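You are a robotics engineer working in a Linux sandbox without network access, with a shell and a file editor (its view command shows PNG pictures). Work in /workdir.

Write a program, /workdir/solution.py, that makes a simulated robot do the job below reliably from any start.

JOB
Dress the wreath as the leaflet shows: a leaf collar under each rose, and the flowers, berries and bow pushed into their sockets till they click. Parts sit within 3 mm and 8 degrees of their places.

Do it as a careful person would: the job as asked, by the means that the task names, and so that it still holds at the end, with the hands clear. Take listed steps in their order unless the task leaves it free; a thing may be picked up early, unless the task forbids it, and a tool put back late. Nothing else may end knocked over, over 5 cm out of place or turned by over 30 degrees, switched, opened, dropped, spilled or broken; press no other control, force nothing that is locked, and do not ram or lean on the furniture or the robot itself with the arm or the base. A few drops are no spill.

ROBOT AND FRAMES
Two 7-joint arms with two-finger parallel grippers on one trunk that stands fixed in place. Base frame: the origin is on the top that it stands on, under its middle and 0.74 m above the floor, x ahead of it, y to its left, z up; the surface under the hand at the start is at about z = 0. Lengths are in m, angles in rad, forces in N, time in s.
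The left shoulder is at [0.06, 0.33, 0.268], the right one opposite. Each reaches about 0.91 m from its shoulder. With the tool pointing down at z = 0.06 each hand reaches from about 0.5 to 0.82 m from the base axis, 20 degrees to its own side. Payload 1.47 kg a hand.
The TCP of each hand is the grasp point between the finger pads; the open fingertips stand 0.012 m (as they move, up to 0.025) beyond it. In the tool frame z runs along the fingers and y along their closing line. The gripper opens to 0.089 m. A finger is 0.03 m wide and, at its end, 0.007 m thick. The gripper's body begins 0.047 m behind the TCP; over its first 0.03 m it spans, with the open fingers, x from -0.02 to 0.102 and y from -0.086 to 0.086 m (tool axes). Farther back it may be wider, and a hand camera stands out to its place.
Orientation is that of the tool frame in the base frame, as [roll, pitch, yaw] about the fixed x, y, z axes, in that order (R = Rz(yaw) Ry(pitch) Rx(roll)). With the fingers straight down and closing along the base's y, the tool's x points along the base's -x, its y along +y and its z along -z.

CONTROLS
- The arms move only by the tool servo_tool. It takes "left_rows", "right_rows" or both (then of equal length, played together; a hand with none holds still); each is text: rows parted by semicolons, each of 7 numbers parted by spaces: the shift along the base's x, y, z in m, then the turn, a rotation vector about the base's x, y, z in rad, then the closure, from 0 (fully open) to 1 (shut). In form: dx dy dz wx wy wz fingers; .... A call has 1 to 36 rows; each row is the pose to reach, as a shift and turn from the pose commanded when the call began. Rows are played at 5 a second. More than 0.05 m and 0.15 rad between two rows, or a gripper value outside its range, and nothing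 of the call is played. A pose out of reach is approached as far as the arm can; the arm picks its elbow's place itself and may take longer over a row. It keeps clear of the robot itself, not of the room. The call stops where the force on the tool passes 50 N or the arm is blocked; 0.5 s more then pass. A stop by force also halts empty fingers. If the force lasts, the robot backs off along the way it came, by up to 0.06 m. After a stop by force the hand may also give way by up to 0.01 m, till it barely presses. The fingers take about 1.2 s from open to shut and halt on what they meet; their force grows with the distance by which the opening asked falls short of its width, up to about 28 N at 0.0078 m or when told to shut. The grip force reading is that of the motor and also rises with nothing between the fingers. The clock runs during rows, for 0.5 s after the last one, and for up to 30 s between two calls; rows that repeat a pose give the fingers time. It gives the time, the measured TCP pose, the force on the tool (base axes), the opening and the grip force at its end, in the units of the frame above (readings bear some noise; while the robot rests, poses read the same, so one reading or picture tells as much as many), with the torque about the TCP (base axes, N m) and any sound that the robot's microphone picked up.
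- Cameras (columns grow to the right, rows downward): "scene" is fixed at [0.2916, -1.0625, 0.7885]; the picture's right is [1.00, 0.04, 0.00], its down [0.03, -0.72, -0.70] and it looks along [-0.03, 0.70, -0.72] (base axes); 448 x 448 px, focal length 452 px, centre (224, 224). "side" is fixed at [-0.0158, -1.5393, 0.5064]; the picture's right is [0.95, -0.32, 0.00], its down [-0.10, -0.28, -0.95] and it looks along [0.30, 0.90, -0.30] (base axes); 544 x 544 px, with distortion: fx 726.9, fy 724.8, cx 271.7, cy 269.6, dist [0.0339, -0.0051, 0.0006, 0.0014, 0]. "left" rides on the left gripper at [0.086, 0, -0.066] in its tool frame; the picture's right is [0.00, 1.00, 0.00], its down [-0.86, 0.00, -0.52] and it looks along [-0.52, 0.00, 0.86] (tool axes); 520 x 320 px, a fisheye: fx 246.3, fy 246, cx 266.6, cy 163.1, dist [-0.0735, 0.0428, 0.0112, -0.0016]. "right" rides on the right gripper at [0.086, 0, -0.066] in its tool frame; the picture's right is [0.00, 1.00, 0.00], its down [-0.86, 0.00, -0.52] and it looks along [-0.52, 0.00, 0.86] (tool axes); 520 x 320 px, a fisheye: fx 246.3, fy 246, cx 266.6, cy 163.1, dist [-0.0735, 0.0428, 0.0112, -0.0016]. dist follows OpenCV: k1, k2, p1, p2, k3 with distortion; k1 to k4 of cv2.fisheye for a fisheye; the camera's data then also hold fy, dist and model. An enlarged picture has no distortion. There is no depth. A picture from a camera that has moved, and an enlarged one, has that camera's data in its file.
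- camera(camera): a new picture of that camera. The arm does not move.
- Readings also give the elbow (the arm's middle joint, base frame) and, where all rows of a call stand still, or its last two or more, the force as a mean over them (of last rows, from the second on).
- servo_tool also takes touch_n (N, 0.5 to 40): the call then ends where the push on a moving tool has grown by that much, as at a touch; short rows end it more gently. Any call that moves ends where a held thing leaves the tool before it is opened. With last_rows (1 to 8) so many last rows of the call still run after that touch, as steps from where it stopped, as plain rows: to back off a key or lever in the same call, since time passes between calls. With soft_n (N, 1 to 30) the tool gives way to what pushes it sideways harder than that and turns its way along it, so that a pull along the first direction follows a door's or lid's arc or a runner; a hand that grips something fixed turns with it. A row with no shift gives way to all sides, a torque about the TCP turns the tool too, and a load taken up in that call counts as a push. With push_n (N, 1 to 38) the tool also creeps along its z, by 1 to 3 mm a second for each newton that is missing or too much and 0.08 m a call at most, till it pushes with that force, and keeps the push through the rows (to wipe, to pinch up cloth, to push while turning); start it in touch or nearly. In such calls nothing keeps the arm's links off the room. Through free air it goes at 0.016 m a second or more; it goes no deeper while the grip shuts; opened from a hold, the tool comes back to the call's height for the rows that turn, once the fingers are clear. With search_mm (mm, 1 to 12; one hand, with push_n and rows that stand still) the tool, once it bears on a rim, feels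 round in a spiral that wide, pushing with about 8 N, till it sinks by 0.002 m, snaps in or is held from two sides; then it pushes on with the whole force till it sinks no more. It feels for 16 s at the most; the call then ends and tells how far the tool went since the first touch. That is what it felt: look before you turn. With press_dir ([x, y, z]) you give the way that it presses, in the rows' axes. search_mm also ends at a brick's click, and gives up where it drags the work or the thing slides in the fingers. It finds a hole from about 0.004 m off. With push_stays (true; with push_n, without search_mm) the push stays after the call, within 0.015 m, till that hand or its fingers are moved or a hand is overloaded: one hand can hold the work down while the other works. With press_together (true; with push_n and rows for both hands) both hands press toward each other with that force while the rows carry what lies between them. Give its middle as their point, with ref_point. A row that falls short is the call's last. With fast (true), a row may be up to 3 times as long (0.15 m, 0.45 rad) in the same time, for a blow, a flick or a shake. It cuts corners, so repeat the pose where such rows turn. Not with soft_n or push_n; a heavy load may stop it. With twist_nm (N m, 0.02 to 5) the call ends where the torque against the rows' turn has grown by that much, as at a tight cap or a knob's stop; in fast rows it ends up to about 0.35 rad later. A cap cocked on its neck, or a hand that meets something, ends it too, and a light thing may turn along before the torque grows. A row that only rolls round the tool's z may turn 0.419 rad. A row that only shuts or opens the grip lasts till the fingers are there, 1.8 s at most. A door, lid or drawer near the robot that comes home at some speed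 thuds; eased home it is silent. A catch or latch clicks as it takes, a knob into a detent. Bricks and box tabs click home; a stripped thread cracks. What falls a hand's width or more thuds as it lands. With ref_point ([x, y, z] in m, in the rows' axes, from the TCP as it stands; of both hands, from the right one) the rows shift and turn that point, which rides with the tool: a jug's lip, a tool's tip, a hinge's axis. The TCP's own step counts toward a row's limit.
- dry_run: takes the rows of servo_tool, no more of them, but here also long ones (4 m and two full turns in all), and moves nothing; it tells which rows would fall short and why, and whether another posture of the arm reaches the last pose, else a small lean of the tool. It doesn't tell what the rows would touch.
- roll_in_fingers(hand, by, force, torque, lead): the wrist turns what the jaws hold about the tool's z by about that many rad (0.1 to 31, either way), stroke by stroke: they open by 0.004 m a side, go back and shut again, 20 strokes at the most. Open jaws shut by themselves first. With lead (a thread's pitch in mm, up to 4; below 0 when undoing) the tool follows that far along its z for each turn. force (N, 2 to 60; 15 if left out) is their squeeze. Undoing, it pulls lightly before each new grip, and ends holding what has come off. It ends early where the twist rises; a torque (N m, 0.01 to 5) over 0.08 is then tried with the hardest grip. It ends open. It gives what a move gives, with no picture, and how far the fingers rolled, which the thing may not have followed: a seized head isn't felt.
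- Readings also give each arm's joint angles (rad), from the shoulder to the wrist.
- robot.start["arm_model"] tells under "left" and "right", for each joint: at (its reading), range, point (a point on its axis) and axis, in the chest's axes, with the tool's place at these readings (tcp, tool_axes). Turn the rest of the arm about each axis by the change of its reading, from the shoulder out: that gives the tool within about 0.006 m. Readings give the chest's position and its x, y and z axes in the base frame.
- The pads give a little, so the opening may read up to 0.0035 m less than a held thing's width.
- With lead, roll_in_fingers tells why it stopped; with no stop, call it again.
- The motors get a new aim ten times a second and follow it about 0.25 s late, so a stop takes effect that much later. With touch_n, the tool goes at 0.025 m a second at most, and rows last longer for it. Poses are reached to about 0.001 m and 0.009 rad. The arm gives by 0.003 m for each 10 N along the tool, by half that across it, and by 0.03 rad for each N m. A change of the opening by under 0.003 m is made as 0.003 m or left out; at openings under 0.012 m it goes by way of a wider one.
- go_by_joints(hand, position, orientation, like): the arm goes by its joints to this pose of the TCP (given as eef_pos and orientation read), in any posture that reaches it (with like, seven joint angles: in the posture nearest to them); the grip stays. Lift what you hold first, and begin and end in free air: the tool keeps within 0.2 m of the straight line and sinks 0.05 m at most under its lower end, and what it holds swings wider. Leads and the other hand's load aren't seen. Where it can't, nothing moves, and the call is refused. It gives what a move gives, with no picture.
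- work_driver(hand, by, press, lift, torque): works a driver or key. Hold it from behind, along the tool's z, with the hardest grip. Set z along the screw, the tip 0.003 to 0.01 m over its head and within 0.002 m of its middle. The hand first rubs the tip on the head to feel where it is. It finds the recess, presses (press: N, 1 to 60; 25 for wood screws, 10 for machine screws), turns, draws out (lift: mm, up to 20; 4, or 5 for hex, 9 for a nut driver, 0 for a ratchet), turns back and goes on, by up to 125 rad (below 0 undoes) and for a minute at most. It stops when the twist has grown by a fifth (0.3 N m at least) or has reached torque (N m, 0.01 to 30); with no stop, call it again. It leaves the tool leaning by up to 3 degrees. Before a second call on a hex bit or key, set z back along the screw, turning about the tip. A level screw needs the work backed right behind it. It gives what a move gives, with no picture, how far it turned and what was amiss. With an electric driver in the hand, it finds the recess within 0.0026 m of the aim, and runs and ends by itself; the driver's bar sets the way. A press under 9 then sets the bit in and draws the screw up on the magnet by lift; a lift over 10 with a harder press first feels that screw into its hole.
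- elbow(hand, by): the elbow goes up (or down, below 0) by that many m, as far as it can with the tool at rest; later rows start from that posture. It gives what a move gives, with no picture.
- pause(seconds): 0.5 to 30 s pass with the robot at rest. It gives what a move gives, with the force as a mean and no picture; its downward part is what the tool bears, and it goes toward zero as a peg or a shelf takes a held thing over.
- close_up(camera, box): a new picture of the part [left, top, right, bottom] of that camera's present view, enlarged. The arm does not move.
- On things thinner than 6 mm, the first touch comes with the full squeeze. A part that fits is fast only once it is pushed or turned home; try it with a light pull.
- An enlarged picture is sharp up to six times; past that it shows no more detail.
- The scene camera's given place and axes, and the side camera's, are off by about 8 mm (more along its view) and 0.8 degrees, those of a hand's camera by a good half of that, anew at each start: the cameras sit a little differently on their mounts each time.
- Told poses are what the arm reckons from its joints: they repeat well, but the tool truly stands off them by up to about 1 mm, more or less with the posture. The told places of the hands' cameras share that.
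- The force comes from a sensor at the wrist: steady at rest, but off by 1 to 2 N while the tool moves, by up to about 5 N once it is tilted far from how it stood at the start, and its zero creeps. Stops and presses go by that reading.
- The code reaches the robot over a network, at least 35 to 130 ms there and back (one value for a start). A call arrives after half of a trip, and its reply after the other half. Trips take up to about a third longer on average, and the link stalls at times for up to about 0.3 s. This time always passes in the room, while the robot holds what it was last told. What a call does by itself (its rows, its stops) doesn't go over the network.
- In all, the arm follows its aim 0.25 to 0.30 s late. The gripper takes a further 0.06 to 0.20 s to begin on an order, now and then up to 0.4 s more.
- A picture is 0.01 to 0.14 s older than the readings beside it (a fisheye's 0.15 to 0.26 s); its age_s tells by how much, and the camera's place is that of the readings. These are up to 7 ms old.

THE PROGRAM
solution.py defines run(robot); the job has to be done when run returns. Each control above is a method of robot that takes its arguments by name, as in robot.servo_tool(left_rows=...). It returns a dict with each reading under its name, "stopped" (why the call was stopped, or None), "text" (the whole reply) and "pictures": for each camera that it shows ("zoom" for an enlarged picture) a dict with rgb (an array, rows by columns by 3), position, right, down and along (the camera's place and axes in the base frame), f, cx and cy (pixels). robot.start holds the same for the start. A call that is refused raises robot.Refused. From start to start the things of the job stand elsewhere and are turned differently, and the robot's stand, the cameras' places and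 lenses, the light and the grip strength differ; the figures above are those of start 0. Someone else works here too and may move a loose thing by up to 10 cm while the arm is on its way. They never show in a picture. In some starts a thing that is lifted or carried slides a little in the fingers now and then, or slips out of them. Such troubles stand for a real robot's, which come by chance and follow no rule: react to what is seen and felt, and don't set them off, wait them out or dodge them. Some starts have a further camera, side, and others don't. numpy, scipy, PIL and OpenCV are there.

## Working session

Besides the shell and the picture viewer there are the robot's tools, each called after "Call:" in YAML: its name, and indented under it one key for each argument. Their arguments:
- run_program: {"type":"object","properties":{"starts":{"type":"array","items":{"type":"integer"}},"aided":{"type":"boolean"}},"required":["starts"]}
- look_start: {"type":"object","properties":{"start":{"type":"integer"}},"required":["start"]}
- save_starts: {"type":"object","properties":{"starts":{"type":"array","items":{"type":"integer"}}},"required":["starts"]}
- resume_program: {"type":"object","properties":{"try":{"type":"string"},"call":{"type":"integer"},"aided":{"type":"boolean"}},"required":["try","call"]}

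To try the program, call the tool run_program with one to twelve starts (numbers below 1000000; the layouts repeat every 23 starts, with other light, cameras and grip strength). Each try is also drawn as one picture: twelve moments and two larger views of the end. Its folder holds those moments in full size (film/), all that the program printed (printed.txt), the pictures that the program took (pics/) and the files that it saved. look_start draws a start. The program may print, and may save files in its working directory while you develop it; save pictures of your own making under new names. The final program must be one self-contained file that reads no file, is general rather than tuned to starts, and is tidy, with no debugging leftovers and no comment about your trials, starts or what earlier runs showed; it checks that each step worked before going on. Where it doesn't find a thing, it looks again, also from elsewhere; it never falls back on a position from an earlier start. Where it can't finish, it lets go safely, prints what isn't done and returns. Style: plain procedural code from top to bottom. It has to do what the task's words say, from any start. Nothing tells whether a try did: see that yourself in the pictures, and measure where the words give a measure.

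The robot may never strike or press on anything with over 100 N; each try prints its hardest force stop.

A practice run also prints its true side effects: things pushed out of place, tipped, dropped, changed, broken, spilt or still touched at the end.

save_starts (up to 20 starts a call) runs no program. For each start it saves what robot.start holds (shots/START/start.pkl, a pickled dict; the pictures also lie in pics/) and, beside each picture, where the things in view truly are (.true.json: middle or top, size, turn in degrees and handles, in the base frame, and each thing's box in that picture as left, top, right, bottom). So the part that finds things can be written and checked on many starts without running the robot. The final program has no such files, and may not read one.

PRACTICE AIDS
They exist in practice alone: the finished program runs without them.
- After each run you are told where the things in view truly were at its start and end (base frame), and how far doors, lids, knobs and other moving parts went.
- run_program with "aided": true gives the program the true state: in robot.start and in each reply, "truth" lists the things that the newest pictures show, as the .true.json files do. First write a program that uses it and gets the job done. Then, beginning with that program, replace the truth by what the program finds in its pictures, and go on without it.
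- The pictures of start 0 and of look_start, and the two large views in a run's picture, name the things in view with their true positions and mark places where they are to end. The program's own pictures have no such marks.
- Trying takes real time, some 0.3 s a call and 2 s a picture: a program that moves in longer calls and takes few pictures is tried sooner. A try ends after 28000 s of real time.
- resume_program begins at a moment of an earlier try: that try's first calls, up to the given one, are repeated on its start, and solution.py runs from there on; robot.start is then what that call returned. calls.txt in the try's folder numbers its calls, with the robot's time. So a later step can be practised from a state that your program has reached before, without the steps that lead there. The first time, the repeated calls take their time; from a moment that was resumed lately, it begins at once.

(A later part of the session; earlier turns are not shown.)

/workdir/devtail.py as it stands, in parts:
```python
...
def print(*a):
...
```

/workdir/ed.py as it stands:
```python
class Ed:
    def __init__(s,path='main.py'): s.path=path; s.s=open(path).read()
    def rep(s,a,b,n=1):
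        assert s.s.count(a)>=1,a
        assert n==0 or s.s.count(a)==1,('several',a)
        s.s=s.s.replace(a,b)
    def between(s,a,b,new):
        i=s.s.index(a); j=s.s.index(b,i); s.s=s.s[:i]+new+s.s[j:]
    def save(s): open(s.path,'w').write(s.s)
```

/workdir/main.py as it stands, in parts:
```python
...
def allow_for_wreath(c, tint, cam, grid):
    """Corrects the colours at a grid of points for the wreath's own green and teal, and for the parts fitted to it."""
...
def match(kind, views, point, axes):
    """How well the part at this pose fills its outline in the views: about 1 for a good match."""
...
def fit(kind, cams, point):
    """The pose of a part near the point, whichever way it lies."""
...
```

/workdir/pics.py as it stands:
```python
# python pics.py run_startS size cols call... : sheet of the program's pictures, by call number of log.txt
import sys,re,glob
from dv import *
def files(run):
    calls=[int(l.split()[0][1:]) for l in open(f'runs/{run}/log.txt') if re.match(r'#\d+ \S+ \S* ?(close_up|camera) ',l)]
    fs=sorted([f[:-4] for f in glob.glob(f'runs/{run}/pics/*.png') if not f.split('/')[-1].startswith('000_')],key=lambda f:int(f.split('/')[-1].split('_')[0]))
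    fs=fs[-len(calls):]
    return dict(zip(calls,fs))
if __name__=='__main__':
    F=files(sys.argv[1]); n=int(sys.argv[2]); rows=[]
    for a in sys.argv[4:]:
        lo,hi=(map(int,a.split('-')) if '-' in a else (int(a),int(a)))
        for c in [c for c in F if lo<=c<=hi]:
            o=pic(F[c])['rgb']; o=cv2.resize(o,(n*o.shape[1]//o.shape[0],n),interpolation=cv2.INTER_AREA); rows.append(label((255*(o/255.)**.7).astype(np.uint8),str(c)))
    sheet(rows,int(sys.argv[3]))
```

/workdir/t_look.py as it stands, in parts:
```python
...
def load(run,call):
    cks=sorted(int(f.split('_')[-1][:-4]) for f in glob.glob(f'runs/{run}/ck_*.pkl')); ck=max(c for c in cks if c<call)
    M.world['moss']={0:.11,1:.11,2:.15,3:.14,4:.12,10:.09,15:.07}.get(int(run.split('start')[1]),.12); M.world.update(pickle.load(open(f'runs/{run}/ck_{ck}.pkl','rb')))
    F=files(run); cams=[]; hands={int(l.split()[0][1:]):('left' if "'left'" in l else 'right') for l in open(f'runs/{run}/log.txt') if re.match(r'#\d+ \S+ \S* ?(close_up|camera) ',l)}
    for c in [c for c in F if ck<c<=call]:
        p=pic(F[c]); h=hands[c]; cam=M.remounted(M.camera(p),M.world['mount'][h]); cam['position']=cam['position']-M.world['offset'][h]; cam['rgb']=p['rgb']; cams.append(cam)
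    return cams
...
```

Call:
run_program:
  starts: [62,63,64,65,66,67,68,69,70,71,72,73]

```text
start 62: the program ran to its end; ended at 2102 s after 1301 calls; force stops 0; side effects: none; picture: runs/047_start62/film.png
truly, at the start (base frame, m): leaf collar middle [0.141, 0.03, 0.013], turned 128.0 degrees; leaf collar middle [0.164, 0.156, 0.016], turned -46.0 degrees; leaf collar middle [0.286, 0.034, 0.016], turned -33.0 degrees; leaf collar middle [0.33, 0.152, 0.016], turned -39.0 degrees; leaf collar middle [0.484, 0.052, 0.016], turned 13.0 degrees; leaf collar middle [0.498, 0.234, 0.013], turned 23.0 degrees; yellow mum middle [0.19, -0.07, 0.031], turned -90.0 degrees; purple rose middle [0.511, -0.505, 0.023], turned -167.0 degrees; berry pick middle [0.274, -0.697, 0.019], turned -68.0 degrees; pink rose middle [0.486, -0.585, 0.032], turned 112.0 degrees; yellow mum middle [0.395, -0.048, 0.029], turned -3.0 degrees; cream rose middle [0.517, -0.715, 0.023], turned -39.0 degrees; berry pick middle [0.305, -0.442, 0.031], turned -149.0 degrees; cream rose middle [0.189, -0.643, 0.032], turned 176.0 degrees; yellow mum middle [0.19, -0.41, 0.031], turned -90.0 degrees; pink rose middle [0.346, -0.553, 0.032], turned -71.0 degrees
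truly, at the end (base frame, m): leaf collar middle [0.448, -0.292, 0.036], turned 122.0 degrees; leaf collar middle [0.368, -0.114, 0.036], turned -52.0 degrees; leaf collar middle [0.261, -0.349, 0.036], turned -107.0 degrees; leaf collar middle [0.449, -0.184, 0.036], turned -38.0 degrees; leaf collar middle [0.368, -0.363, 0.036], turned 17.0 degrees; leaf collar middle [0.261, -0.128, 0.036], turned 31.0 degrees; yellow mum middle [0.222, -0.311, 0.051], turned -107.0 degrees; purple rose middle [0.262, -0.349, 0.054], turned -149.0 degrees; berry pick middle [0.313, -0.11, 0.053], turned 10.0 degrees; pink rose middle [0.368, -0.114, 0.054], turned 66.0 degrees; yellow mum middle [0.222, -0.167, 0.051], turned -26.0 degrees; cream rose middle [0.449, -0.185, 0.054], turned -79.0 degrees; berry pick middle [0.313, -0.368, 0.053], turned -176.0 degrees; cream rose middle [0.449, -0.292, 0.054], turned 72.0 degrees; yellow mum middle [0.416, -0.336, 0.051], turned 37.0 degrees; pink rose middle [0.368, -0.363, 0.054], turned -135.0 degrees
#1301 The wreath is dressed.

start 63: the program ran to its end; ended at 1527 s after 945 calls; force stops 0; side effects: none; picture: runs/047_start63/film.png
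truly, at the start (base frame, m): leaf collar middle [0.241, 0.023, 0.016], turned -166.0 degrees; leaf collar middle [0.255, 0.143, 0.016], turned 33.0 degrees; leaf collar middle [0.38, 0.04, 0.016], turned -56.0 degrees; leaf collar middle [0.444, 0.198, 0.016], turned 118.0 degrees; leaf collar middle [0.534, 0.01, 0.016], turned -161.0 degrees; leaf collar middle [0.554, 0.184, 0.016], turned -15.0 degrees; yellow mum middle [0.24, -0.07, 0.031], turned -90.0 degrees; purple rose middle [0.254, -0.518, 0.032], turned 4.0 degrees; berry pick middle [0.349, -0.523, 0.031], turned 17.0 degrees; pink rose middle [0.561, -0.539, 0.023], turned -84.0 degrees; yellow mum middle [0.52, -0.07, 0.031], turned -90.0 degrees; cream rose middle [0.553, -0.65, 0.032], turned -32.0 degrees; berry pick middle [0.319, -0.708, 0.022], turned 105.0 degrees; cream rose middle [0.423, -0.454, 0.025], turned 165.0 degrees; yellow mum middle [0.24, -0.41, 0.031], turned -90.0 degrees; pink rose middle [0.344, -0.44, 0.032], turned -87.0 degrees
truly, at the end (base frame, m): leaf collar middle [0.415, -0.363, 0.036], turned -172.0 degrees; leaf collar middle [0.31, -0.128, 0.036], turned 31.0 degrees; leaf collar middle [0.31, -0.349, 0.036], turned -55.0 degrees; leaf collar middle [0.417, -0.115, 0.036], turned 123.0 degrees; leaf collar middle [0.497, -0.293, 0.036], turned -145.0 degrees; leaf collar middle [0.497, -0.185, 0.036], turned -11.0 degrees; yellow mum middle [0.271, -0.31, 0.051], turned -37.0 degrees; purple rose middle [0.31, -0.348, 0.054], turned -129.0 degrees; berry pick middle [0.361, -0.367, 0.053], turned -88.0 degrees; pink rose middle [0.417, -0.114, 0.054], turned 179.0 degrees; yellow mum middle [0.465, -0.337, 0.051], turned -160.0 degrees; cream rose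 middle [0.498, -0.185, 0.054], turned -68.0 degrees; berry pick middle [0.362, -0.11, 0.053], turned 12.0 degrees; cream rose middle [0.497, -0.293, 0.054], turned -80.0 degrees; yellow mum middle [0.271, -0.166, 0.051], turned -24.0 degrees; pink rose middle [0.416, -0.363, 0.054], turned 109.0 degrees
#945 The wreath is dressed.

start 64: the program ran to its end; ended at 1551 s after 948 calls; force stops 0; side effects: none; picture: runs/047_start64/film.png
truly, at the start (base frame, m): leaf collar middle [0.22, 0.04, 0.016], turned -90.0 degrees; leaf collar middle [0.166, 0.162, 0.016], turned 156.0 degrees; leaf collar middle [0.324, 0.098, 0.016], turned 175.0 degrees; leaf collar middle [0.329, 0.216, 0.016], turned 19.0 degrees; leaf collar middle [0.49, 0.039, 0.016], turned 65.0 degrees; leaf collar middle [0.463, 0.183, 0.016], turned 19.0 degrees; yellow mum middle [0.333, 0.022, 0.029], turned 7.0 degrees; purple rose middle [0.504, -0.574, 0.032], turned 155.0 degrees; berry pick middle [0.313, -0.442, 0.031], turned 179.0 degrees; pink rose middle [0.509, -0.662, 0.023], turned -92.0 degrees; yellow mum middle [0.47, -0.07, 0.031], turned -90.0 degrees; cream rose middle [0.307, -0.609, 0.025], turned -159.0 degrees; berry pick middle [0.235, -0.455, 0.031], turned 70.0 degrees; cream rose middle [0.394, -0.602, 0.032], turned -18.0 degrees; yellow mum middle [0.231, -0.665, 0.029], turned -11.0 degrees; pink rose middle [0.391, -0.455, 0.032], turned 39.0 degrees
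truly, at the end (base frame, m): leaf collar middle [0.262, -0.352, 0.036], turned -80.0 degrees; leaf collar middle [0.448, -0.187, 0.036], turned 158.0 degrees; leaf collar middle [0.368, -0.366, 0.036], turned 171.0 degrees; leaf collar middle [0.368, -0.117, 0.036], turned 54.0 degrees; leaf collar middle [0.449, -0.295, 0.036], turned 38.0 degrees; leaf collar middle [0.261, -0.132, 0.036], turned 13.0 degrees; yellow mum middle [0.222, -0.313, 0.051], turned 8.0 degrees; purple rose middle [0.262, -0.352, 0.054], turned 123.0 degrees; berry pick middle [0.314, -0.37, 0.053], turned 122.0 degrees; pink rose middle [0.368, -0.117, 0.054], turned -159.0 degrees; yellow mum middle [0.416, -0.339, 0.051], turned -159.0 degrees; cream rose middle [0.449, -0.295, 0.054], turned 113.0 degrees; berry pick middle [0.461, -0.241, 0.053], turned -49.0 degrees; cream rose middle [0.449, -0.187, 0.054], turned -113.0 degrees; yellow mum middle [0.222, -0.17, 0.051], turned 15.0 degrees; pink rose middle [0.368, -0.366, 0.054], turned -74.0 degrees
#948 The wreath is dressed.

start 65: the program ran to its end; ended at 1579 s after 967 calls; force stops 0; side effects: none; picture: runs/047_start65/film.png
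truly, at the start (base frame, m): leaf collar middle [0.22, 0.04, 0.016], turned -90.0 degrees; leaf collar middle [0.162, 0.151, 0.016], turned 14.0 degrees; leaf collar middle [0.347, 0.098, 0.016], turned 33.0 degrees; leaf collar middle [0.319, 0.23, 0.014], turned 24.0 degrees; leaf collar middle [0.464, 0.017, 0.016], turned -102.0 degrees; leaf collar middle [0.489, 0.202, 0.016], turned 9.0 degrees; yellow mum middle [0.148, 0.017, 0.02], turned 86.0 degrees; purple rose middle [0.465, -0.49, 0.034], turned -90.0 degrees; berry pick middle [0.299, -0.712, 0.022], turned -31.0 degrees; pink rose middle [0.465, -0.575, 0.034], turned -90.0 degrees; yellow mum middle [0.47, -0.07, 0.031], turned -90.0 degrees; cream rose middle [0.494, -0.653, 0.032], turned 54.0 degrees; berry pick middle [0.231, -0.714, 0.022], turned 167.0 degrees; cream rose middle [0.407, -0.565, 0.025], turned 142.0 degrees; yellow mum middle [0.299, -0.535, 0.023], turned 19.0 degrees; pink rose middle [0.371, -0.449, 0.032], turned -45.0 degrees
truly, at the end (base frame, m): leaf collar middle [0.261, -0.352, 0.036], turned 159.0 degrees; leaf collar middle [0.447, -0.186, 0.036], turned 15.0 degrees; leaf collar middle [0.448, -0.294, 0.036], turned 36.0 degrees; leaf collar middle [0.259, -0.132, 0.036], turned 119.0 degrees; leaf collar middle [0.368, -0.365, 0.036], turned -91.0 degrees; leaf collar middle [0.365, -0.116, 0.036], turned 4.0 degrees; yellow mum middle [0.22, -0.17, 0.051], turned -137.0 degrees; purple rose middle [0.261, -0.351, 0.054], turned -62.0 degrees; berry pick middle [0.459, -0.24, 0.053], turned -130.0 degrees; pink rose middle [0.366, -0.116, 0.054], turned -110.0 degrees; yellow mum middle [0.221, -0.313, 0.051], turned 134.0 degrees; cream rose middle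 [0.448, -0.294, 0.054], turned -100.0 degrees; berry pick middle [0.311, -0.112, 0.053], turned 127.0 degrees; cream rose middle [0.447, -0.186, 0.054], turned 122.0 degrees; yellow mum middle [0.414, -0.142, 0.051], turned -79.0 degrees; pink rose middle [0.367, -0.365, 0.054], turned 132.0 degrees
#967 The wreath is dressed.

start 66: the program ran to its end; ended at 1563 s after 959 calls; force stops 0; side effects: none; picture: runs/047_start66/film.png
truly, at the start (base frame, m): leaf collar middle [0.185, 0.026, 0.016], turned 30.0 degrees; leaf collar middle [0.22, 0.152, 0.016], turned -73.0 degrees; leaf collar middle [0.347, -0.005, 0.016], turned -95.0 degrees; leaf collar middle [0.33, 0.152, 0.016], turned -39.0 degrees; leaf collar middle [0.458, 0.035, 0.016], turned 134.0 degrees; leaf collar middle [0.466, 0.18, 0.016], turned -35.0 degrees; yellow mum middle [0.19, -0.07, 0.031], turned -90.0 degrees; purple rose middle [0.498, -0.487, 0.032], turned -170.0 degrees; berry pick middle [0.299, -0.454, 0.031], turned 177.0 degrees; pink rose middle [0.489, -0.593, 0.032], turned -3.0 degrees; yellow mum middle [0.47, -0.07, 0.031], turned -90.0 degrees; cream rose middle [0.501, -0.673, 0.032], turned -105.0 degrees; berry pick middle [0.392, -0.588, 0.031], turned -19.0 degrees; cream rose middle [0.23, -0.652, 0.032], turned 99.0 degrees; yellow mum middle [0.212, -0.453, 0.029], turned 21.0 degrees; pink rose middle [0.38, -0.485, 0.034], turned -90.0 degrees
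truly, at the end (base frame, m): leaf collar middle [0.449, -0.292, 0.036], turned 23.0 degrees; leaf collar middle [0.448, -0.184, 0.036], turned -55.0 degrees; leaf collar middle [0.262, -0.348, 0.036], turned 52.0 degrees; leaf collar middle [0.261, -0.128, 0.036], turned -40.0 degrees; leaf collar middle [0.368, -0.362, 0.036], turned 125.0 degrees; leaf collar middle [0.367, -0.114, 0.036], turned -32.0 degrees; yellow mum middle [0.417, -0.336, 0.051], turned 122.0 degrees; purple rose middle [0.262, -0.349, 0.054], turned -168.0 degrees; berry pick middle [0.314, -0.367, 0.053], turned 110.0 degrees; pink rose middle [0.367, -0.114, 0.054], turned -34.0 degrees; yellow mum middle [0.222, -0.311, 0.051], turned 132.0 degrees; cream rose middle [0.448, -0.184, 0.054], turned -171.0 degrees; berry pick middle [0.312, -0.11, 0.053], turned -151.0 degrees; cream rose middle [0.449, -0.291, 0.054], turned 93.0 degrees; yellow mum middle [0.221, -0.167, 0.051], turned 96.0 degrees; pink rose middle [0.369, -0.363, 0.054], turned -123.0 degrees
#959 The wreath is dressed.

start 67: the program ran to its end; ended at 1895 s after 1185 calls; force stops 0; side effects: none; picture: runs/047_start67/film.png
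truly, at the start (base frame, m): leaf collar middle [0.153, 0.046, 0.016], turned 87.0 degrees; leaf collar middle [0.197, 0.141, 0.016], turned -84.0 degrees; leaf collar middle [0.287, 0.022, 0.016], turned 57.0 degrees; leaf collar middle [0.314, 0.159, 0.016], turned 28.0 degrees; leaf collar middle [0.44, 0.04, 0.016], turned -22.0 degrees; leaf collar middle [0.456, 0.183, 0.016], turned 35.0 degrees; yellow mum middle [0.157, -0.039, 0.029], turned 4.0 degrees; purple rose middle [0.465, -0.49, 0.034], turned -90.0 degrees; berry pick middle [0.361, -0.582, 0.031], turned 164.0 degrees; pink rose middle [0.452, -0.589, 0.032], turned -84.0 degrees; yellow mum middle [0.47, -0.07, 0.031], turned -90.0 degrees; cream rose middle [0.447, -0.672, 0.032], turned -149.0 degrees; berry pick middle [0.519, -0.607, 0.022], turned -111.0 degrees; cream rose middle [0.212, -0.693, 0.032], turned -166.0 degrees; yellow mum middle [0.237, -0.48, 0.029], turned 9.0 degrees; pink rose middle [0.38, -0.485, 0.034], turned -90.0 degrees
truly, at the end (base frame, m): leaf collar middle [0.45, -0.292, 0.036], turned 38.0 degrees; leaf collar middle [0.449, -0.185, 0.036], turned -86.0 degrees; leaf collar middle [0.262, -0.348, 0.036], turned 104.0 degrees; leaf collar middle [0.26, -0.129, 0.036], turned -89.0 degrees; leaf collar middle [0.368, -0.362, 0.036], turned -18.0 degrees; leaf collar middle [0.367, -0.114, 0.036], turned 32.0 degrees; yellow mum middle [0.222, -0.311, 0.051], turned -32.0 degrees; purple rose middle [0.262, -0.349, 0.054], turned 4.0 degrees; berry pick middle [0.314, -0.367, 0.053], turned -75.0 degrees; pink rose middle [0.368, -0.114, 0.054], turned -170.0 degrees; yellow mum middle [0.416, -0.336, 0.051], turned 79.0 degrees; cream rose middle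 [0.449, -0.292, 0.054], turned 93.0 degrees; berry pick middle [0.461, -0.238, 0.053], turned 88.0 degrees; cream rose middle [0.449, -0.184, 0.054], turned 70.0 degrees; yellow mum middle [0.222, -0.167, 0.051], turned 53.0 degrees; pink rose middle [0.368, -0.363, 0.054], turned -125.0 degrees
#1185 The wreath is dressed.

start 68: the program ran to its end; ended at 1961 s after 1253 calls; force stops 0; side effects: none; picture: runs/047_start68/film.png
truly, at the start (base frame, m): leaf collar middle [0.159, 0.024, 0.016], turned 43.0 degrees; leaf collar middle [0.22, 0.152, 0.016], turned -73.0 degrees; leaf collar middle [0.297, 0.035, 0.016], turned 115.0 degrees; leaf collar middle [0.331, 0.204, 0.016], turned 56.0 degrees; leaf collar middle [0.503, 0.076, 0.016], turned -84.0 degrees; leaf collar middle [0.486, 0.232, 0.014], turned 46.0 degrees; yellow mum middle [0.19, -0.07, 0.031], turned -90.0 degrees; purple rose middle [0.465, -0.49, 0.034], turned -90.0 degrees; berry pick middle [0.306, -0.666, 0.031], turned 90.0 degrees; pink rose middle [0.485, -0.584, 0.032], turned 145.0 degrees; yellow mum middle [0.47, -0.07, 0.031], turned -90.0 degrees; cream rose middle [0.523, -0.709, 0.023], turned 78.0 degrees; berry pick middle [0.228, -0.643, 0.031], turned -25.0 degrees; cream rose middle [0.331, -0.577, 0.032], turned -47.0 degrees; yellow mum middle [0.163, -0.457, 0.029], turned 141.0 degrees; pink rose middle [0.396, -0.522, 0.032], turned 21.0 degrees
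truly, at the end (base frame, m): leaf collar middle [0.37, -0.363, 0.036], turned 54.0 degrees; leaf collar middle [0.45, -0.292, 0.036], turned -67.0 degrees; leaf collar middle [0.263, -0.35, 0.036], turned 58.0 degrees; leaf collar middle [0.45, -0.186, 0.036], turned 82.0 degrees; leaf collar middle [0.263, -0.129, 0.036], turned -69.0 degrees; leaf collar middle [0.368, -0.115, 0.036], turned 40.0 degrees; yellow mum middle [0.224, -0.311, 0.051], turned 81.0 degrees; purple rose middle [0.263, -0.349, 0.054], turned -95.0 degrees; berry pick middle [0.462, -0.239, 0.053], turned -80.0 degrees; pink rose middle [0.37, -0.364, 0.054], turned -124.0 degrees; yellow mum middle [0.418, -0.337, 0.051], turned 130.0 degrees; cream rose middle [0.45, -0.185, 0.054], turned -27.0 degrees; berry pick middle [0.315, -0.368, 0.053], turned 4.0 degrees; cream rose middle [0.451, -0.293, 0.054], turned 158.0 degrees; yellow mum middle [0.223, -0.168, 0.051], turned -139.0 degrees; pink rose middle [0.369, -0.115, 0.054], turned -92.0 degrees
#1253 The wreath is dressed.

start 69: the program ran to its end; ended at 1590 s after 996 calls; force stops 0; side effects: none; picture: runs/047_start69/film.png
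truly, at the start (base frame, m): leaf collar middle [0.22, 0.04, 0.016], turned -90.0 degrees; leaf collar middle [0.144, 0.173, 0.014], turned -56.0 degrees; leaf collar middle [0.389, 0.013, 0.016], turned 155.0 degrees; leaf collar middle [0.398, 0.168, 0.016], turned 100.0 degrees; leaf collar middle [0.507, 0.034, 0.016], turned -110.0 degrees; leaf collar middle [0.499, 0.148, 0.016], turned -7.0 degrees; yellow mum middle [0.19, -0.07, 0.031], turned -90.0 degrees; purple rose middle [0.553, -0.488, 0.023], turned 54.0 degrees; berry pick middle [0.407, -0.44, 0.031], turned -81.0 degrees; pink rose middle [0.403, -0.65, 0.032], turned 120.0 degrees; yellow mum middle [0.47, -0.07, 0.031], turned -90.0 degrees; cream rose middle [0.482, -0.717, 0.023], turned 105.0 degrees; berry pick middle [0.309, -0.575, 0.031], turned -82.0 degrees; cream rose middle [0.38, -0.57, 0.034], turned -90.0 degrees; yellow mum middle [0.206, -0.454, 0.029], turned -78.0 degrees; pink rose middle [0.396, -0.504, 0.032], turned -104.0 degrees
truly, at the end (base frame, m): leaf collar middle [0.365, -0.365, 0.036], turned -92.0 degrees; leaf collar middle [0.446, -0.186, 0.036], turned -18.0 degrees; leaf collar middle [0.258, -0.35, 0.036], turned -97.0 degrees; leaf collar middle [0.365, -0.115, 0.036], turned 102.0 degrees; leaf collar middle [0.446, -0.294, 0.036], turned 176.0 degrees; leaf collar middle [0.259, -0.131, 0.036], turned -3.0 degrees; yellow mum middle [0.414, -0.338, 0.051], turned 129.0 degrees; purple rose middle [0.259, -0.13, 0.054], turned 8.0 degrees; berry pick middle [0.311, -0.369, 0.053], turned -48.0 degrees; pink rose middle [0.365, -0.116, 0.054], turned 54.0 degrees; yellow mum middle [0.22, -0.312, 0.051], turned 134.0 degrees; cream rose middle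 [0.446, -0.186, 0.054], turned 39.0 degrees; berry pick middle [0.458, -0.24, 0.053], turned 88.0 degrees; cream rose middle [0.446, -0.294, 0.054], turned -174.0 degrees; yellow mum middle [0.219, -0.169, 0.051], turned -14.0 degrees; pink rose middle [0.366, -0.365, 0.054], turned 143.0 degrees
#996 The wreath is dressed.

start 70: the program ran to its end; ended at 1912 s after 1160 calls; force stops 0; side effects: none; picture: runs/047_start70/film.png
truly, at the start (base frame, m): leaf collar middle [0.27, 0.09, 0.016], turned -90.0 degrees; leaf collar middle [0.343, 0.285, 0.013], turned -99.0 degrees; leaf collar middle [0.38, 0.09, 0.016], turned -56.0 degrees; leaf collar middle [0.45, 0.273, 0.016], turned -179.0 degrees; leaf collar middle [0.538, 0.096, 0.016], turned 2.0 degrees; leaf collar middle [0.572, 0.225, 0.013], turned -123.0 degrees; yellow mum middle [0.347, 0.2, 0.029], turned -63.0 degrees; purple rose middle [0.515, -0.44, 0.034], turned -90.0 degrees; berry pick middle [0.349, -0.48, 0.031], turned -30.0 degrees; pink rose middle [0.548, -0.53, 0.032], turned -149.0 degrees; yellow mum middle [0.52, -0.02, 0.031], turned -90.0 degrees; cream rose middle [0.566, -0.64, 0.023], turned -179.0 degrees; berry pick middle [0.238, -0.595, 0.031], turned -121.0 degrees; cream rose middle [0.43, -0.52, 0.034], turned -90.0 degrees; yellow mum middle [0.359, -0.406, 0.029], turned -47.0 degrees; pink rose middle [0.43, -0.435, 0.034], turned -90.0 degrees
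truly, at the end (base frame, m): leaf collar middle [0.419, -0.315, 0.036], turned -85.0 degrees; leaf collar middle [0.418, -0.066, 0.036], turned -85.0 degrees; leaf collar middle [0.313, -0.301, 0.036], turned -63.0 degrees; leaf collar middle [0.312, -0.08, 0.036], turned 157.0 degrees; leaf collar middle [0.5, -0.245, 0.036], turned 4.0 degrees; leaf collar middle [0.5, -0.136, 0.036], turned -118.0 degrees; yellow mum middle [0.467, -0.288, 0.051], turned -17.0 degrees; purple rose middle [0.312, -0.301, 0.054], turned -106.0 degrees; berry pick middle [0.364, -0.319, 0.053], turned -109.0 degrees; pink rose middle [0.419, -0.315, 0.054], turned 110.0 degrees; yellow mum middle [0.273, -0.262, 0.051], turned 83.0 degrees; cream rose middle [0.5, -0.137, 0.054], turned 65.0 degrees; berry pick middle [0.511, -0.19, 0.053], turned 67.0 degrees; cream rose middle [0.5, -0.244, 0.054], turned -154.0 degrees; yellow mum middle [0.273, -0.119, 0.051], turned 162.0 degrees; pink rose middle [0.419, -0.066, 0.054], turned 82.0 degrees
#1160 The wreath is dressed.

start 71: the program ran to its end; ended at 1452 s after 949 calls; force stops 0; side effects: none; picture: runs/047_start71/film.png
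truly, at the start (base frame, m): leaf collar middle [0.203, 0.026, 0.016], turned -5.0 degrees; leaf collar middle [0.188, 0.156, 0.016], turned 22.0 degrees; leaf collar middle [0.317, 0.012, 0.016], turned -137.0 degrees; leaf collar middle [0.313, 0.162, 0.016], turned 53.0 degrees; leaf collar middle [0.45, 0.019, 0.016], turned -150.0 degrees; leaf collar middle [0.471, 0.209, 0.016], turned 22.0 degrees; yellow mum middle [0.19, -0.07, 0.031], turned -90.0 degrees; purple rose middle [0.522, -0.503, 0.023], turned -149.0 degrees; berry pick middle [0.341, -0.547, 0.031], turned 75.0 degrees; pink rose middle [0.465, -0.575, 0.034], turned -90.0 degrees; yellow mum middle [0.47, -0.07, 0.031], turned -90.0 degrees; cream rose middle [0.491, -0.686, 0.032], turned -90.0 degrees; berry pick middle [0.308, -0.503, 0.031], turned -87.0 degrees; cream rose middle [0.336, -0.587, 0.032], turned -117.0 degrees; yellow mum middle [0.191, -0.443, 0.029], turned 82.0 degrees; pink rose middle [0.321, -0.663, 0.025], turned -62.0 degrees
truly, at the end (base frame, m): leaf collar middle [0.448, -0.292, 0.036], turned 9.0 degrees; leaf collar middle [0.366, -0.114, 0.036], turned 3.0 degrees; leaf collar middle [0.259, -0.349, 0.036], turned 108.0 degrees; leaf collar middle [0.448, -0.186, 0.036], turned 111.0 degrees; leaf collar middle [0.366, -0.364, 0.036], turned -152.0 degrees; leaf collar middle [0.261, -0.128, 0.036], turned 11.0 degrees; yellow mum middle [0.19, -0.07, 0.031], turned -90.0 degrees; purple rose middle [0.26, -0.349, 0.054], turned 32.0 degrees; berry pick middle [0.341, -0.547, 0.031], turned 75.0 degrees; pink rose middle [0.366, -0.363, 0.054], turned 179.0 degrees; yellow mum middle [0.47, -0.07, 0.031], turned -90.0 degrees; cream rose middle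 [0.447, -0.293, 0.054], turned 136.0 degrees; berry pick middle [0.308, -0.503, 0.031], turned -87.0 degrees; cream rose middle [0.448, -0.185, 0.054], turned -51.0 degrees; yellow mum middle [0.191, -0.443, 0.029], turned 82.0 degrees; pink rose middle [0.321, -0.663, 0.025], turned -62.0 degrees
#949 Not done: pink at socket 10, berry at socket 3, berry at socket 7, berry at socket 11, mum at socket 1, mum at socket 5, mum at socket 9, mum at socket 13, bow at socket 0

start 72: the program ran to its end; ended at 1813 s after 1116 calls; force stops 0; side effects: none; picture: runs/047_start72/film.png
truly, at the start (base frame, m): leaf collar middle [0.189, 0.018, 0.016], turned -113.0 degrees; leaf collar middle [0.138, 0.191, 0.013], turned 118.0 degrees; leaf collar middle [0.365, 0.04, 0.016], turned 73.0 degrees; leaf collar middle [0.33, 0.152, 0.016], turned -39.0 degrees; leaf collar middle [0.509, 0.048, 0.015], turned -102.0 degrees; leaf collar middle [0.509, 0.198, 0.015], turned 88.0 degrees; yellow mum middle [0.19, -0.07, 0.031], turned -90.0 degrees; purple rose middle [0.383, -0.446, 0.032], turned -78.0 degrees; berry pick middle [0.237, -0.558, 0.029], turned -113.0 degrees; pink rose middle [0.509, -0.566, 0.023], turned -125.0 degrees; yellow mum middle [0.47, -0.07, 0.031], turned -90.0 degrees; cream rose middle [0.472, -0.687, 0.032], turned -84.0 degrees; berry pick middle [0.329, -0.482, 0.03], turned 105.0 degrees; cream rose middle [0.392, -0.532, 0.025], turned 54.0 degrees; yellow mum middle [0.223, -0.447, 0.029], turned 152.0 degrees; pink rose middle [0.213, -0.662, 0.032], turned 175.0 degrees
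truly, at the end (base frame, m): leaf collar middle [0.26, -0.352, 0.036], turned 70.0 degrees; leaf collar middle [0.447, -0.295, 0.036], turned 102.0 degrees; leaf collar middle [0.447, -0.188, 0.036], turned 41.0 degrees; leaf collar middle [0.259, -0.131, 0.036], turned -29.0 degrees; leaf collar middle [0.367, -0.365, 0.036], turned 17.0 degrees; leaf collar middle [0.366, -0.116, 0.036], turned 55.0 degrees; yellow mum middle [0.415, -0.339, 0.051], turned 110.0 degrees; purple rose middle [0.26, -0.351, 0.054], turned -111.0 degrees; berry pick middle [0.459, -0.241, 0.053], turned -125.0 degrees; pink rose middle [0.366, -0.116, 0.054], turned 159.0 degrees; yellow mum middle [0.221, -0.313, 0.051], turned 155.0 degrees; cream rose middle [0.447, -0.187, 0.054], turned -99.0 degrees; berry pick middle [0.312, -0.37, 0.053], turned -142.0 degrees; cream rose middle [0.448, -0.294, 0.054], turned 17.0 degrees; yellow mum middle [0.414, -0.143, 0.051], turned 121.0 degrees; pink rose middle [0.367, -0.365, 0.054], turned 122.0 degrees
#1116 The wreath is dressed.

start 73: the program ran to its end; ended at 1577 s after 973 calls; force stops 0; side effects: none; picture: runs/047_start73/film.png
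truly, at the start (base frame, m): leaf collar middle [0.168, 0.005, 0.016], turned 96.0 degrees; leaf collar middle [0.14, 0.143, 0.013], turned 158.0 degrees; leaf collar middle [0.294, -0.009, 0.016], turned -38.0 degrees; leaf collar middle [0.33, 0.152, 0.016], turned -39.0 degrees; leaf collar middle [0.468, 0.02, 0.016], turned -116.0 degrees; leaf collar middle [0.5, 0.139, 0.016], turned 58.0 degrees; yellow mum middle [0.19, -0.07, 0.031], turned -90.0 degrees; purple rose middle [0.458, -0.464, 0.025], turned -172.0 degrees; berry pick middle [0.228, -0.467, 0.031], turned 179.0 degrees; pink rose middle [0.487, -0.592, 0.032], turned -171.0 degrees; yellow mum middle [0.47, -0.07, 0.031], turned -90.0 degrees; cream rose middle [0.508, -0.683, 0.023], turned -84.0 degrees; berry pick middle [0.43, -0.682, 0.031], turned 117.0 degrees; cream rose middle [0.391, -0.586, 0.032], turned 29.0 degrees; yellow mum middle [0.292, -0.62, 0.029], turned -170.0 degrees; pink rose middle [0.38, -0.462, 0.032], turned 119.0 degrees
truly, at the end (base frame, m): leaf collar middle [0.447, -0.293, 0.036], turned 98.0 degrees; leaf collar middle [0.448, -0.185, 0.036], turned 158.0 degrees; leaf collar middle [0.259, -0.349, 0.036], turned -168.0 degrees; leaf collar middle [0.26, -0.129, 0.036], turned -30.0 degrees; leaf collar middle [0.366, -0.363, 0.036], turned -107.0 degrees; leaf collar middle [0.366, -0.115, 0.036], turned 50.0 degrees; yellow mum middle [0.414, -0.337, 0.051], turned 142.0 degrees; purple rose middle [0.26, -0.349, 0.054], turned -32.0 degrees; berry pick middle [0.311, -0.368, 0.053], turned 141.0 degrees; pink rose middle [0.367, -0.114, 0.054], turned 32.0 degrees; yellow mum middle [0.22, -0.31, 0.051], turned 102.0 degrees; cream rose middle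 [0.447, -0.293, 0.054], turned -132.0 degrees; berry pick middle [0.459, -0.239, 0.053], turned 18.0 degrees; cream rose middle [0.447, -0.185, 0.054], turned -97.0 degrees; yellow mum middle [0.221, -0.167, 0.051], turned 144.0 degrees; pink rose middle [0.366, -0.363, 0.054], turned 36.0 degrees
#973 The wreath is dressed.
```

```bash
cd /workdir
grep -n "pink\|survey" runs/047_start71/out.txt | cut -c1-300 | tail -22; python t_look.py 047_start71:$(grep "look.*pink \[ 3[123]" runs/047_start71/out.txt | tail -1 | cut -d' ' -f1 | tr -d '#'):pink:321:-663:34
```

```text
4:#64    survey 9 [('berry', 0.31, -0.5), ('mum', 0.19, -0.07), ('berry', 0.22, -0.52), ('purple', 0.52, -0.5), ('purple', 0.38, -0.66), ('mum', 0.19, -0.44), ('pink', 0.47, -0.58), ('collar', 0.31, 0.16), ('mum', 0.44, -0.46), ('collar', 0.45, 0.02), ('collar', 0.2, 0.03), ('collar', 0.32, 0.01), (
114:#427 pink [ 467.2 -577.    34. ] 0deg 0.80 0
117:#442    look right ['purple [ 521.1 -502.3   34.1] 2deg 1.05', 'purple [ 379.5 -655.    46.4] 4deg 0.84', 'berry [ 464.4 -577.8   33.1] 7deg 0.51', 'pink [ 463.9 -574.9   45.1] 1deg 0.76']
122:#473    measured pink moved [-0.9 -0.2  0.5] turned [ 1. -0.  0.] contrast [0.79 0.77 0.74] aside [-0.25  0.25]
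126:#482 pink in socket 4 at 754 s
127:#482 pink [ 327.7 -665.5   34. ] 0deg 0.74 0
130:#498    look right ['purple [ 379.2 -655.    45.4] 2deg 1.07', 'berry [ 320.3 -669.    29.6] 44deg 0.59', 'pink [ 327.7 -669.3   30.4] 51deg 0.48', 'cream [ 344.9 -593.9   35.2] 79deg 0.57']
147:#566    look right ['purple [ 378.7 -654.8   45.3] 2deg 1.07', 'berry [ 322.7 -666.3   35.6] 35deg 0.65', 'pink [ 327.6 -669.5   30.8] 51deg 0.44', 'cream [ 344.5 -594.1   33.6] 83deg 0.52', 'berry [ 340.5 -546.9   24.2] 178deg 0.90']
174:#673    look right ['berry [ 307.  -502.6   36.5] 1deg 0.95', 'berry [ 323.5 -665.2   29.9] 31deg 0.52', 'pink [ 327.4 -668.7   29.6] 49deg 0.41', 'berry [ 340.4 -546.6   24.3] 179deg 1.38', 'cream [ 345.7 -591.2   34.2] 84deg 0.57']
194:#783    survey 9 [('mum', 0.19, -0.07), ('berry', 0.22, -0.51), ('berry', 0.31, -0.5), ('mum', 0.47, -0.07), ('mum', 0.19, -0.45), ('mum', 0.44, -0.45), ('pink', 0.33, -0.67), ('bow', 0.18, -0.61), ('berry', 0.32, -0.67), ('berry', 0.34, -0.55)]
195:#783 pink [ 326.2 -667.    34. ] 0deg 0.75 1
198:#799    look right ['berry [ 324.1 -663.1   27.4] 44deg 0.69', 'pink [ 327.1 -669.1   28.7] 52deg 0.33', 'berry [ 340.4 -546.8   23.7] 175deg 1.07']
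199:#827    survey 9 [('mum', 0.19, -0.07), ('berry', 0.22, -0.51), ('berry', 0.31, -0.5), ('mum', 0.19, -0.45), ('mum', 0.47, -0.07), ('mum', 0.44, -0.46), ('pink', 0.33, -0.67), ('bow', 0.18, -0.61), ('berry', 0.32, -0.67), ('berry', 0.34, -0.54)]
200:#827 pink [ 326.2 -667.    34. ] 0deg 0.76 2
203:#843    look right ['berry [ 322.4 -665.7   27.7] 44deg 0.66', 'pink [ 327.6 -668.9   29.1] 52deg 0.38', 'berry [ 340.2 -546.5   25. ] 177deg 1.04']
204:#871    survey 9 [('mum', 0.19, -0.07), ('berry', 0.31, -0.5), ('mum', 0.19, -0.45), ('berry', 0.22, -0.52), ('mum', 0.44, -0.46), ('pink', 0.32, -0.67), ('mum', 0.47, -0.07), ('bow', 0.18, -0.61), ('berry', 0.34, -0.55), ('berry', 0.31, -0.67)]
205:#871 pink [ 324.7 -667.    34. ] 0deg 0.76 3
208:#887    look right ['berry [ 324.3 -663.    28.7] 44deg 0.68', 'pink [ 326.7 -668.8   29.5] 51deg 0.35', 'berry [ 340.1 -546.7   24.1] 177deg 1.05']
209:#915    survey 9 [('mum', 0.19, -0.44), ('berry', 0.22, -0.52), ('berry', 0.31, -0.5), ('mum', 0.19, -0.07), ('mum', 0.44, -0.46), ('mum', 0.47, -0.07), ('pink', 0.33, -0.67), ('bow', 0.18, -0.61), ('berry', 0.32, -0.67), ('berry', 0.34, -0.55)]
210:#945    survey 9 [('berry', 0.31, -0.5), ('mum', 0.19, -0.07), ('berry', 0.22, -0.52), ('mum', 0.19, -0.45), ('mum', 0.47, -0.07), ('mum', 0.44, -0.46), ('pink', 0.33, -0.67), ('bow', 0.18, -0.61), ('berry', 0.34, -0.55), ('berry', 0.34, -0.67)]
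211:#949 Not done: pink at socket 10, berry at socket 3, berry at socket 7, berry at socket 11, mum at socket 1, mum at socket 5, mum at socket 9, mum at socket 13, bow at socket 0
pink [ 326.7 -669.2   29. ] 54deg 0.35
```

View /workdir/v/m.png

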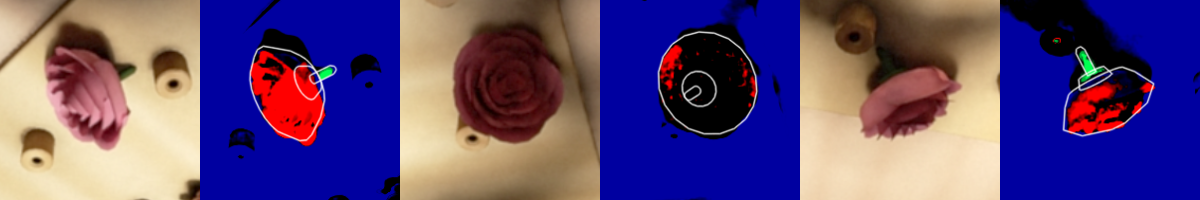

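```bash
cd /workdir && cat > t_pb.py <<'EOF'
import glob,re,numpy as np,collections,pickle
pairs=[]; low=collections.defaultdict(list); cases=[]
for f in sorted(glob.glob('runs/039*/out.txt')+glob.glob('runs/04[37]*/out.txt')):
    for l in open(f):
        if '   look' not in l: continue
        P=[(k,np.array(x.split(),float),int(d),float(s)) for k,x,d,s in re.findall(r"'(\w+) \[([^]]*)\] (\d+)deg (-?[\d.]+)",l)]
        run,call=f.split('/')[1],int(l.split()[0][1:])
        for i,a in enumerate(P):
            for b in P[:i]:
                if a[0]!=b[0] and np.linalg.norm(a[1]-b[1])<25 and min(a[3],b[3])>.3:
                    w,o=sorted((a,b),key=lambda p:-p[3]); pairs.append((round(o[3]/w[3],2),run[4:],call,w[0],w[3],o[0],o[3]))
            if a[0] in('pink','berry'): cases.append((run,call,*a))
for p in sorted(pairs,reverse=True)[:32]: print(*p)
print(len(pairs),collections.Counter((p[3],p[5]) for p in pairs)); pickle.dump(cases,open('data/pb.pkl','wb')); print(len(cases))
EOF
python t_pb.py
```

```text
0.81 start71 498 berry 0.59 pink 0.48
0.79 start71 673 berry 0.52 pink 0.41
0.68 start71 566 berry 0.65 pink 0.44
0.67 start71 442 pink 0.76 berry 0.51
0.67 start42 475 pink 0.61 berry 0.41
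0.63 start54 649 pink 0.63 berry 0.4
0.58 start71 843 berry 0.66 pink 0.38
0.52 start70 629 pink 0.63 berry 0.33
0.51 start71 887 berry 0.68 pink 0.35
0.48 start71 799 berry 0.69 pink 0.33
10 Counter({('berry', 'pink'): 6, ('pink', 'berry'): 4})
535
```

```bash
cd /workdir && cp main.py old_main10.py && python - <<'EOF'
from ed import Ed
e=Ed()
e.rep('''        allow_for_wreath(c, tint, cam, grid)
    head, stem, ground''','''        allow_for_wreath(c, tint, cam, grid)
    # A pink rose in shadow is as red as berries; then its size tells it from them.
    c["pink"] = c["pink"] + 0.9 * c["berry"]
    head, stem, ground''')
e.save()
EOF
cat > t_pb2.py <<'EOF'
from t_look import *
import old_main10 as O
O.world=M.world
cases=pickle.load(open('data/pb.pkl','rb')); rng=np.random.default_rng(0)
kind=sys.argv[1]
cs=[c for c in cases if c[2]==kind and c[5]>(.3 if kind=='pink' else .55) and not (kind=='berry' and c[0]=='047_start71' and c[3][1]<-650)]
cs.sort(key=lambda c:c[5]); cs=cs[:22]+[cs[i] for i in rng.choice(np.arange(22,len(cs)),28,replace=False)]
for run,call,k,p,deg,sc in cs:
    cams=load(run,call); q=np.r_[p[:2]/1000,.034 if p[2]<50 else .06]
    a,b=M.fit('pink',cams,q),M.fit('berry',cams,q)
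    print(run[4:],call,k,deg,sc,'| pink %.2f moved %.1f tilt %.0f | berry %.2f'%(a['score'],np.linalg.norm(a['point']*1000-p),np.degrees(np.arccos(a['axes'][2,2])),b['score']),flush=True)
EOF
(python t_pb2.py pink > r1.txt 2>&1 &); timeout 560 python t_pb2.py berry > r2.txt 2>&1; sleep 10; wc -l r1.txt r2.txt; head -16 r1.txt; echo ...; awk '{print $14/$8, $0}' r1.txt | sort -rn | head -4;  sort -k10 -rn r1.txt | head -5; echo; awk '{print $8/$15, $0}' r2.txt | sort -rn | head -10
```

```text
  50 r1.txt
  50 r2.txt
 100 total
start71 799 pink 52 0.33 | pink 0.85 moved 1.6 tilt 51 | berry 0.68
start71 887 pink 51 0.35 | pink 0.86 moved 0.4 tilt 50 | berry 0.68
start71 843 pink 52 0.38 | pink 0.87 moved 1.3 tilt 49 | berry 0.65
start68 460 pink 85 0.4 | pink 0.43 moved 0.4 tilt 86 | berry -0.05
start71 673 pink 49 0.41 | pink 0.78 moved 0.6 tilt 49 | berry 0.53
start54 555 pink 84 0.43 | pink 0.48 moved 0.3 tilt 84 | berry 0.12
start71 566 pink 51 0.44 | pink 0.89 moved 1.1 tilt 49 | berry 0.64
start41 340 pink 5 0.47 | pink 0.47 moved 1.1 tilt 9 | berry 0.04
start71 498 pink 51 0.48 | pink 0.88 moved 0.4 tilt 50 | berry 0.59
start70 305 pink 82 0.49 | pink 0.60 moved 1.2 tilt 83 | berry 0.09
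start70 587 pink 82 0.5 | pink 0.68 moved 0.2 tilt 82 | berry 0.22
start55 397 pink 2 0.51 | pink 0.51 moved 0.4 tilt 1 | berry 0.07
start45 283 pink 86 0.57 | pink 0.59 moved 0.4 tilt 85 | berry 0.06
start68 559 pink 85 0.57 | pink 0.62 moved 0.5 tilt 83 | berry 0.11
start68 514 pink 82 0.6 | pink 0.71 moved 0.4 tilt 82 | berry 0.14
start42 475 pink 82 0.61 | pink 0.79 moved 0.3 tilt 82 | berry 0.39
...
0 start72 632 pink 2 1.06 | pink 1.06 moved 0.5 tilt 1 | berry 0.01
0 start72 369 pink 4 0.67 | pink 0.67 moved 0.8 tilt 5 | berry 0.08
0 start71 887 pink 51 0.35 | pink 0.86 moved 0.4 tilt 50 | berry 0.68
0 start71 843 pink 52 0.38 | pink 0.87 moved 1.3 tilt 49 | berry 0.65
start71 799 pink 52 0.33 | pink 0.85 moved 1.6 tilt 51 | berry 0.68
start71 843 pink 52 0.38 | pink 0.87 moved 1.3 tilt 49 | berry 0.65
start70 305 pink 82 0.49 | pink 0.60 moved 1.2 tilt 83 | berry 0.09
start71 566 pink 51 0.44 | pink 0.89 moved 1.1 tilt 49 | berry 0.64
start41 340 pink 5 0.47 | pink 0.47 moved 1.1 tilt 9 | berry 0.04

0.448276 start60 648 berry 3 0.58 | pink 0.26 moved 5.7 tilt 114 | berry 0.58
0.4125 start60 284 berry 4 0.81 | pink 0.33 moved 7.9 tilt 82 | berry 0.80
0.328571 start67 498 berry 4 0.7 | pink 0.23 moved 8.7 tilt 36 | berry 0.70
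0.311828 start60 935 berry 16 0.92 | pink 0.29 moved 5.6 tilt 53 | berry 0.93
0.276316 start57 623 berry 2 0.76 | pink 0.21 moved 9.2 tilt 65 | berry 0.76
0.267606 start58 712 berry 1 0.71 | pink 0.19 moved 8.2 tilt 42 | berry 0.71
0.265625 start67 727 berry 0 0.64 | pink 0.17 moved 8.3 tilt 55 | berry 0.64
0.243243 start70 676 berry 3 0.74 | pink 0.18 moved 8.6 tilt 74 | berry 0.74
0.232877 start54 363 berry 1 0.73 | pink 0.17 moved 7.7 tilt 54 | berry 0.73
0.21875 start71 673 berry 1 0.95 | pink 0.21 moved 7.1 tilt 51 | berry 0.96
```

```bash
cd /workdir && python - <<'EOF' > /tmp/args
import pickle
for run,call,k,p,deg,sc in pickle.load(open('data/pb.pkl','rb')):
    if k=='pink' and (run[4:],call) in (('start68',460),('start54',555),('start41',340),('start55',397)) and .3<sc<.55: print('%s:%d:pink:%f:%f:%f'%(run,call,*p))
EOF
python t_look.py $(cat /tmp/args); python - <<'EOF'
import glob,re,numpy as np,collections
S=collections.defaultdict(list)
for f in sorted(glob.glob('/workdir/runs/039*/out.txt')+glob.glob('/workdir/runs/04[37]*/out.txt')):
    L=open(f).read().split('\n')
    for i,l in enumerate(L):
        m=re.match(r'#\d+ (\w+) \[',l)
        if m: kind=m.group(1); tgt=np.array(re.search(r'\[([^]]*)\]',l).group(1).split(),float)
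        if '   look' in l and 'grasp lean' in L[i+1]:
            c=[(np.linalg.norm(np.array(x.split(),float)[:2]-tgt[:2]),float(s)) for k,x,d,s in re.findall(r"'(\w+) \[([^]]*)\] (\d+)deg (-?[\d.]+)",l) if k==kind and float(s)>.35]
            S[kind].append((min(c)[1],f.split('/')[-2][4:]+':'+l.split()[0][1:]))
for k,v in S.items(): print(k,len(v),sorted(v)[:5])
EOF
```

```text
pink [ 508.8 -662.1   34.5] 5deg 0.48
pink [ 342.7 -462.5   33.2] 85deg 0.49
pink [ 362.2 -461.9   43.1] 2deg 0.51
pink [ 401.1 -532.7   31.8] 85deg 0.43
collar 221 [(0.59, 'start71:175'), (0.71, 'start71:266'), (0.72, 'start71:143'), (0.76, 'start60:110'), (0.77, 'start60:215')]
cream 74 [(0.49, 'start71:620'), (0.56, 'start71:718'), (0.57, 'start71:673'), (0.8, 'start63:325'), (0.84, 'start58:577')]
pink 76 [(0.5, 'start70:587'), (0.61, 'start42:475'), (0.61, 'start68:722'), (0.62, 'start68:768'), (0.63, 'start54:649')]
purple 76 [(0.8, 'start67:683'), (0.83, 'start46:602'), (0.85, 'start52:550'), (0.87, 'start69:618'), (0.89, 'start73:445')]
berry 134 [(0.77, 'start59:1017'), (0.85, 'start68:904'), (0.85, 'start72:833'), (0.86, 'start44:716'), (0.86, 'start68:947')]
mum 152 [(0.57, 'start67:971'), (0.59, 'start53:983'), (0.68, 'start54:1003'), (0.7, 'start46:936'), (0.7, 'start65:936')]
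bow 69 [(0.95, 'start43:1560'), (0.97, 'start43:1473'), (1.01, 'start43:1537'), (1.13, 'start59:920'), (1.23, 'start52:949')]
```

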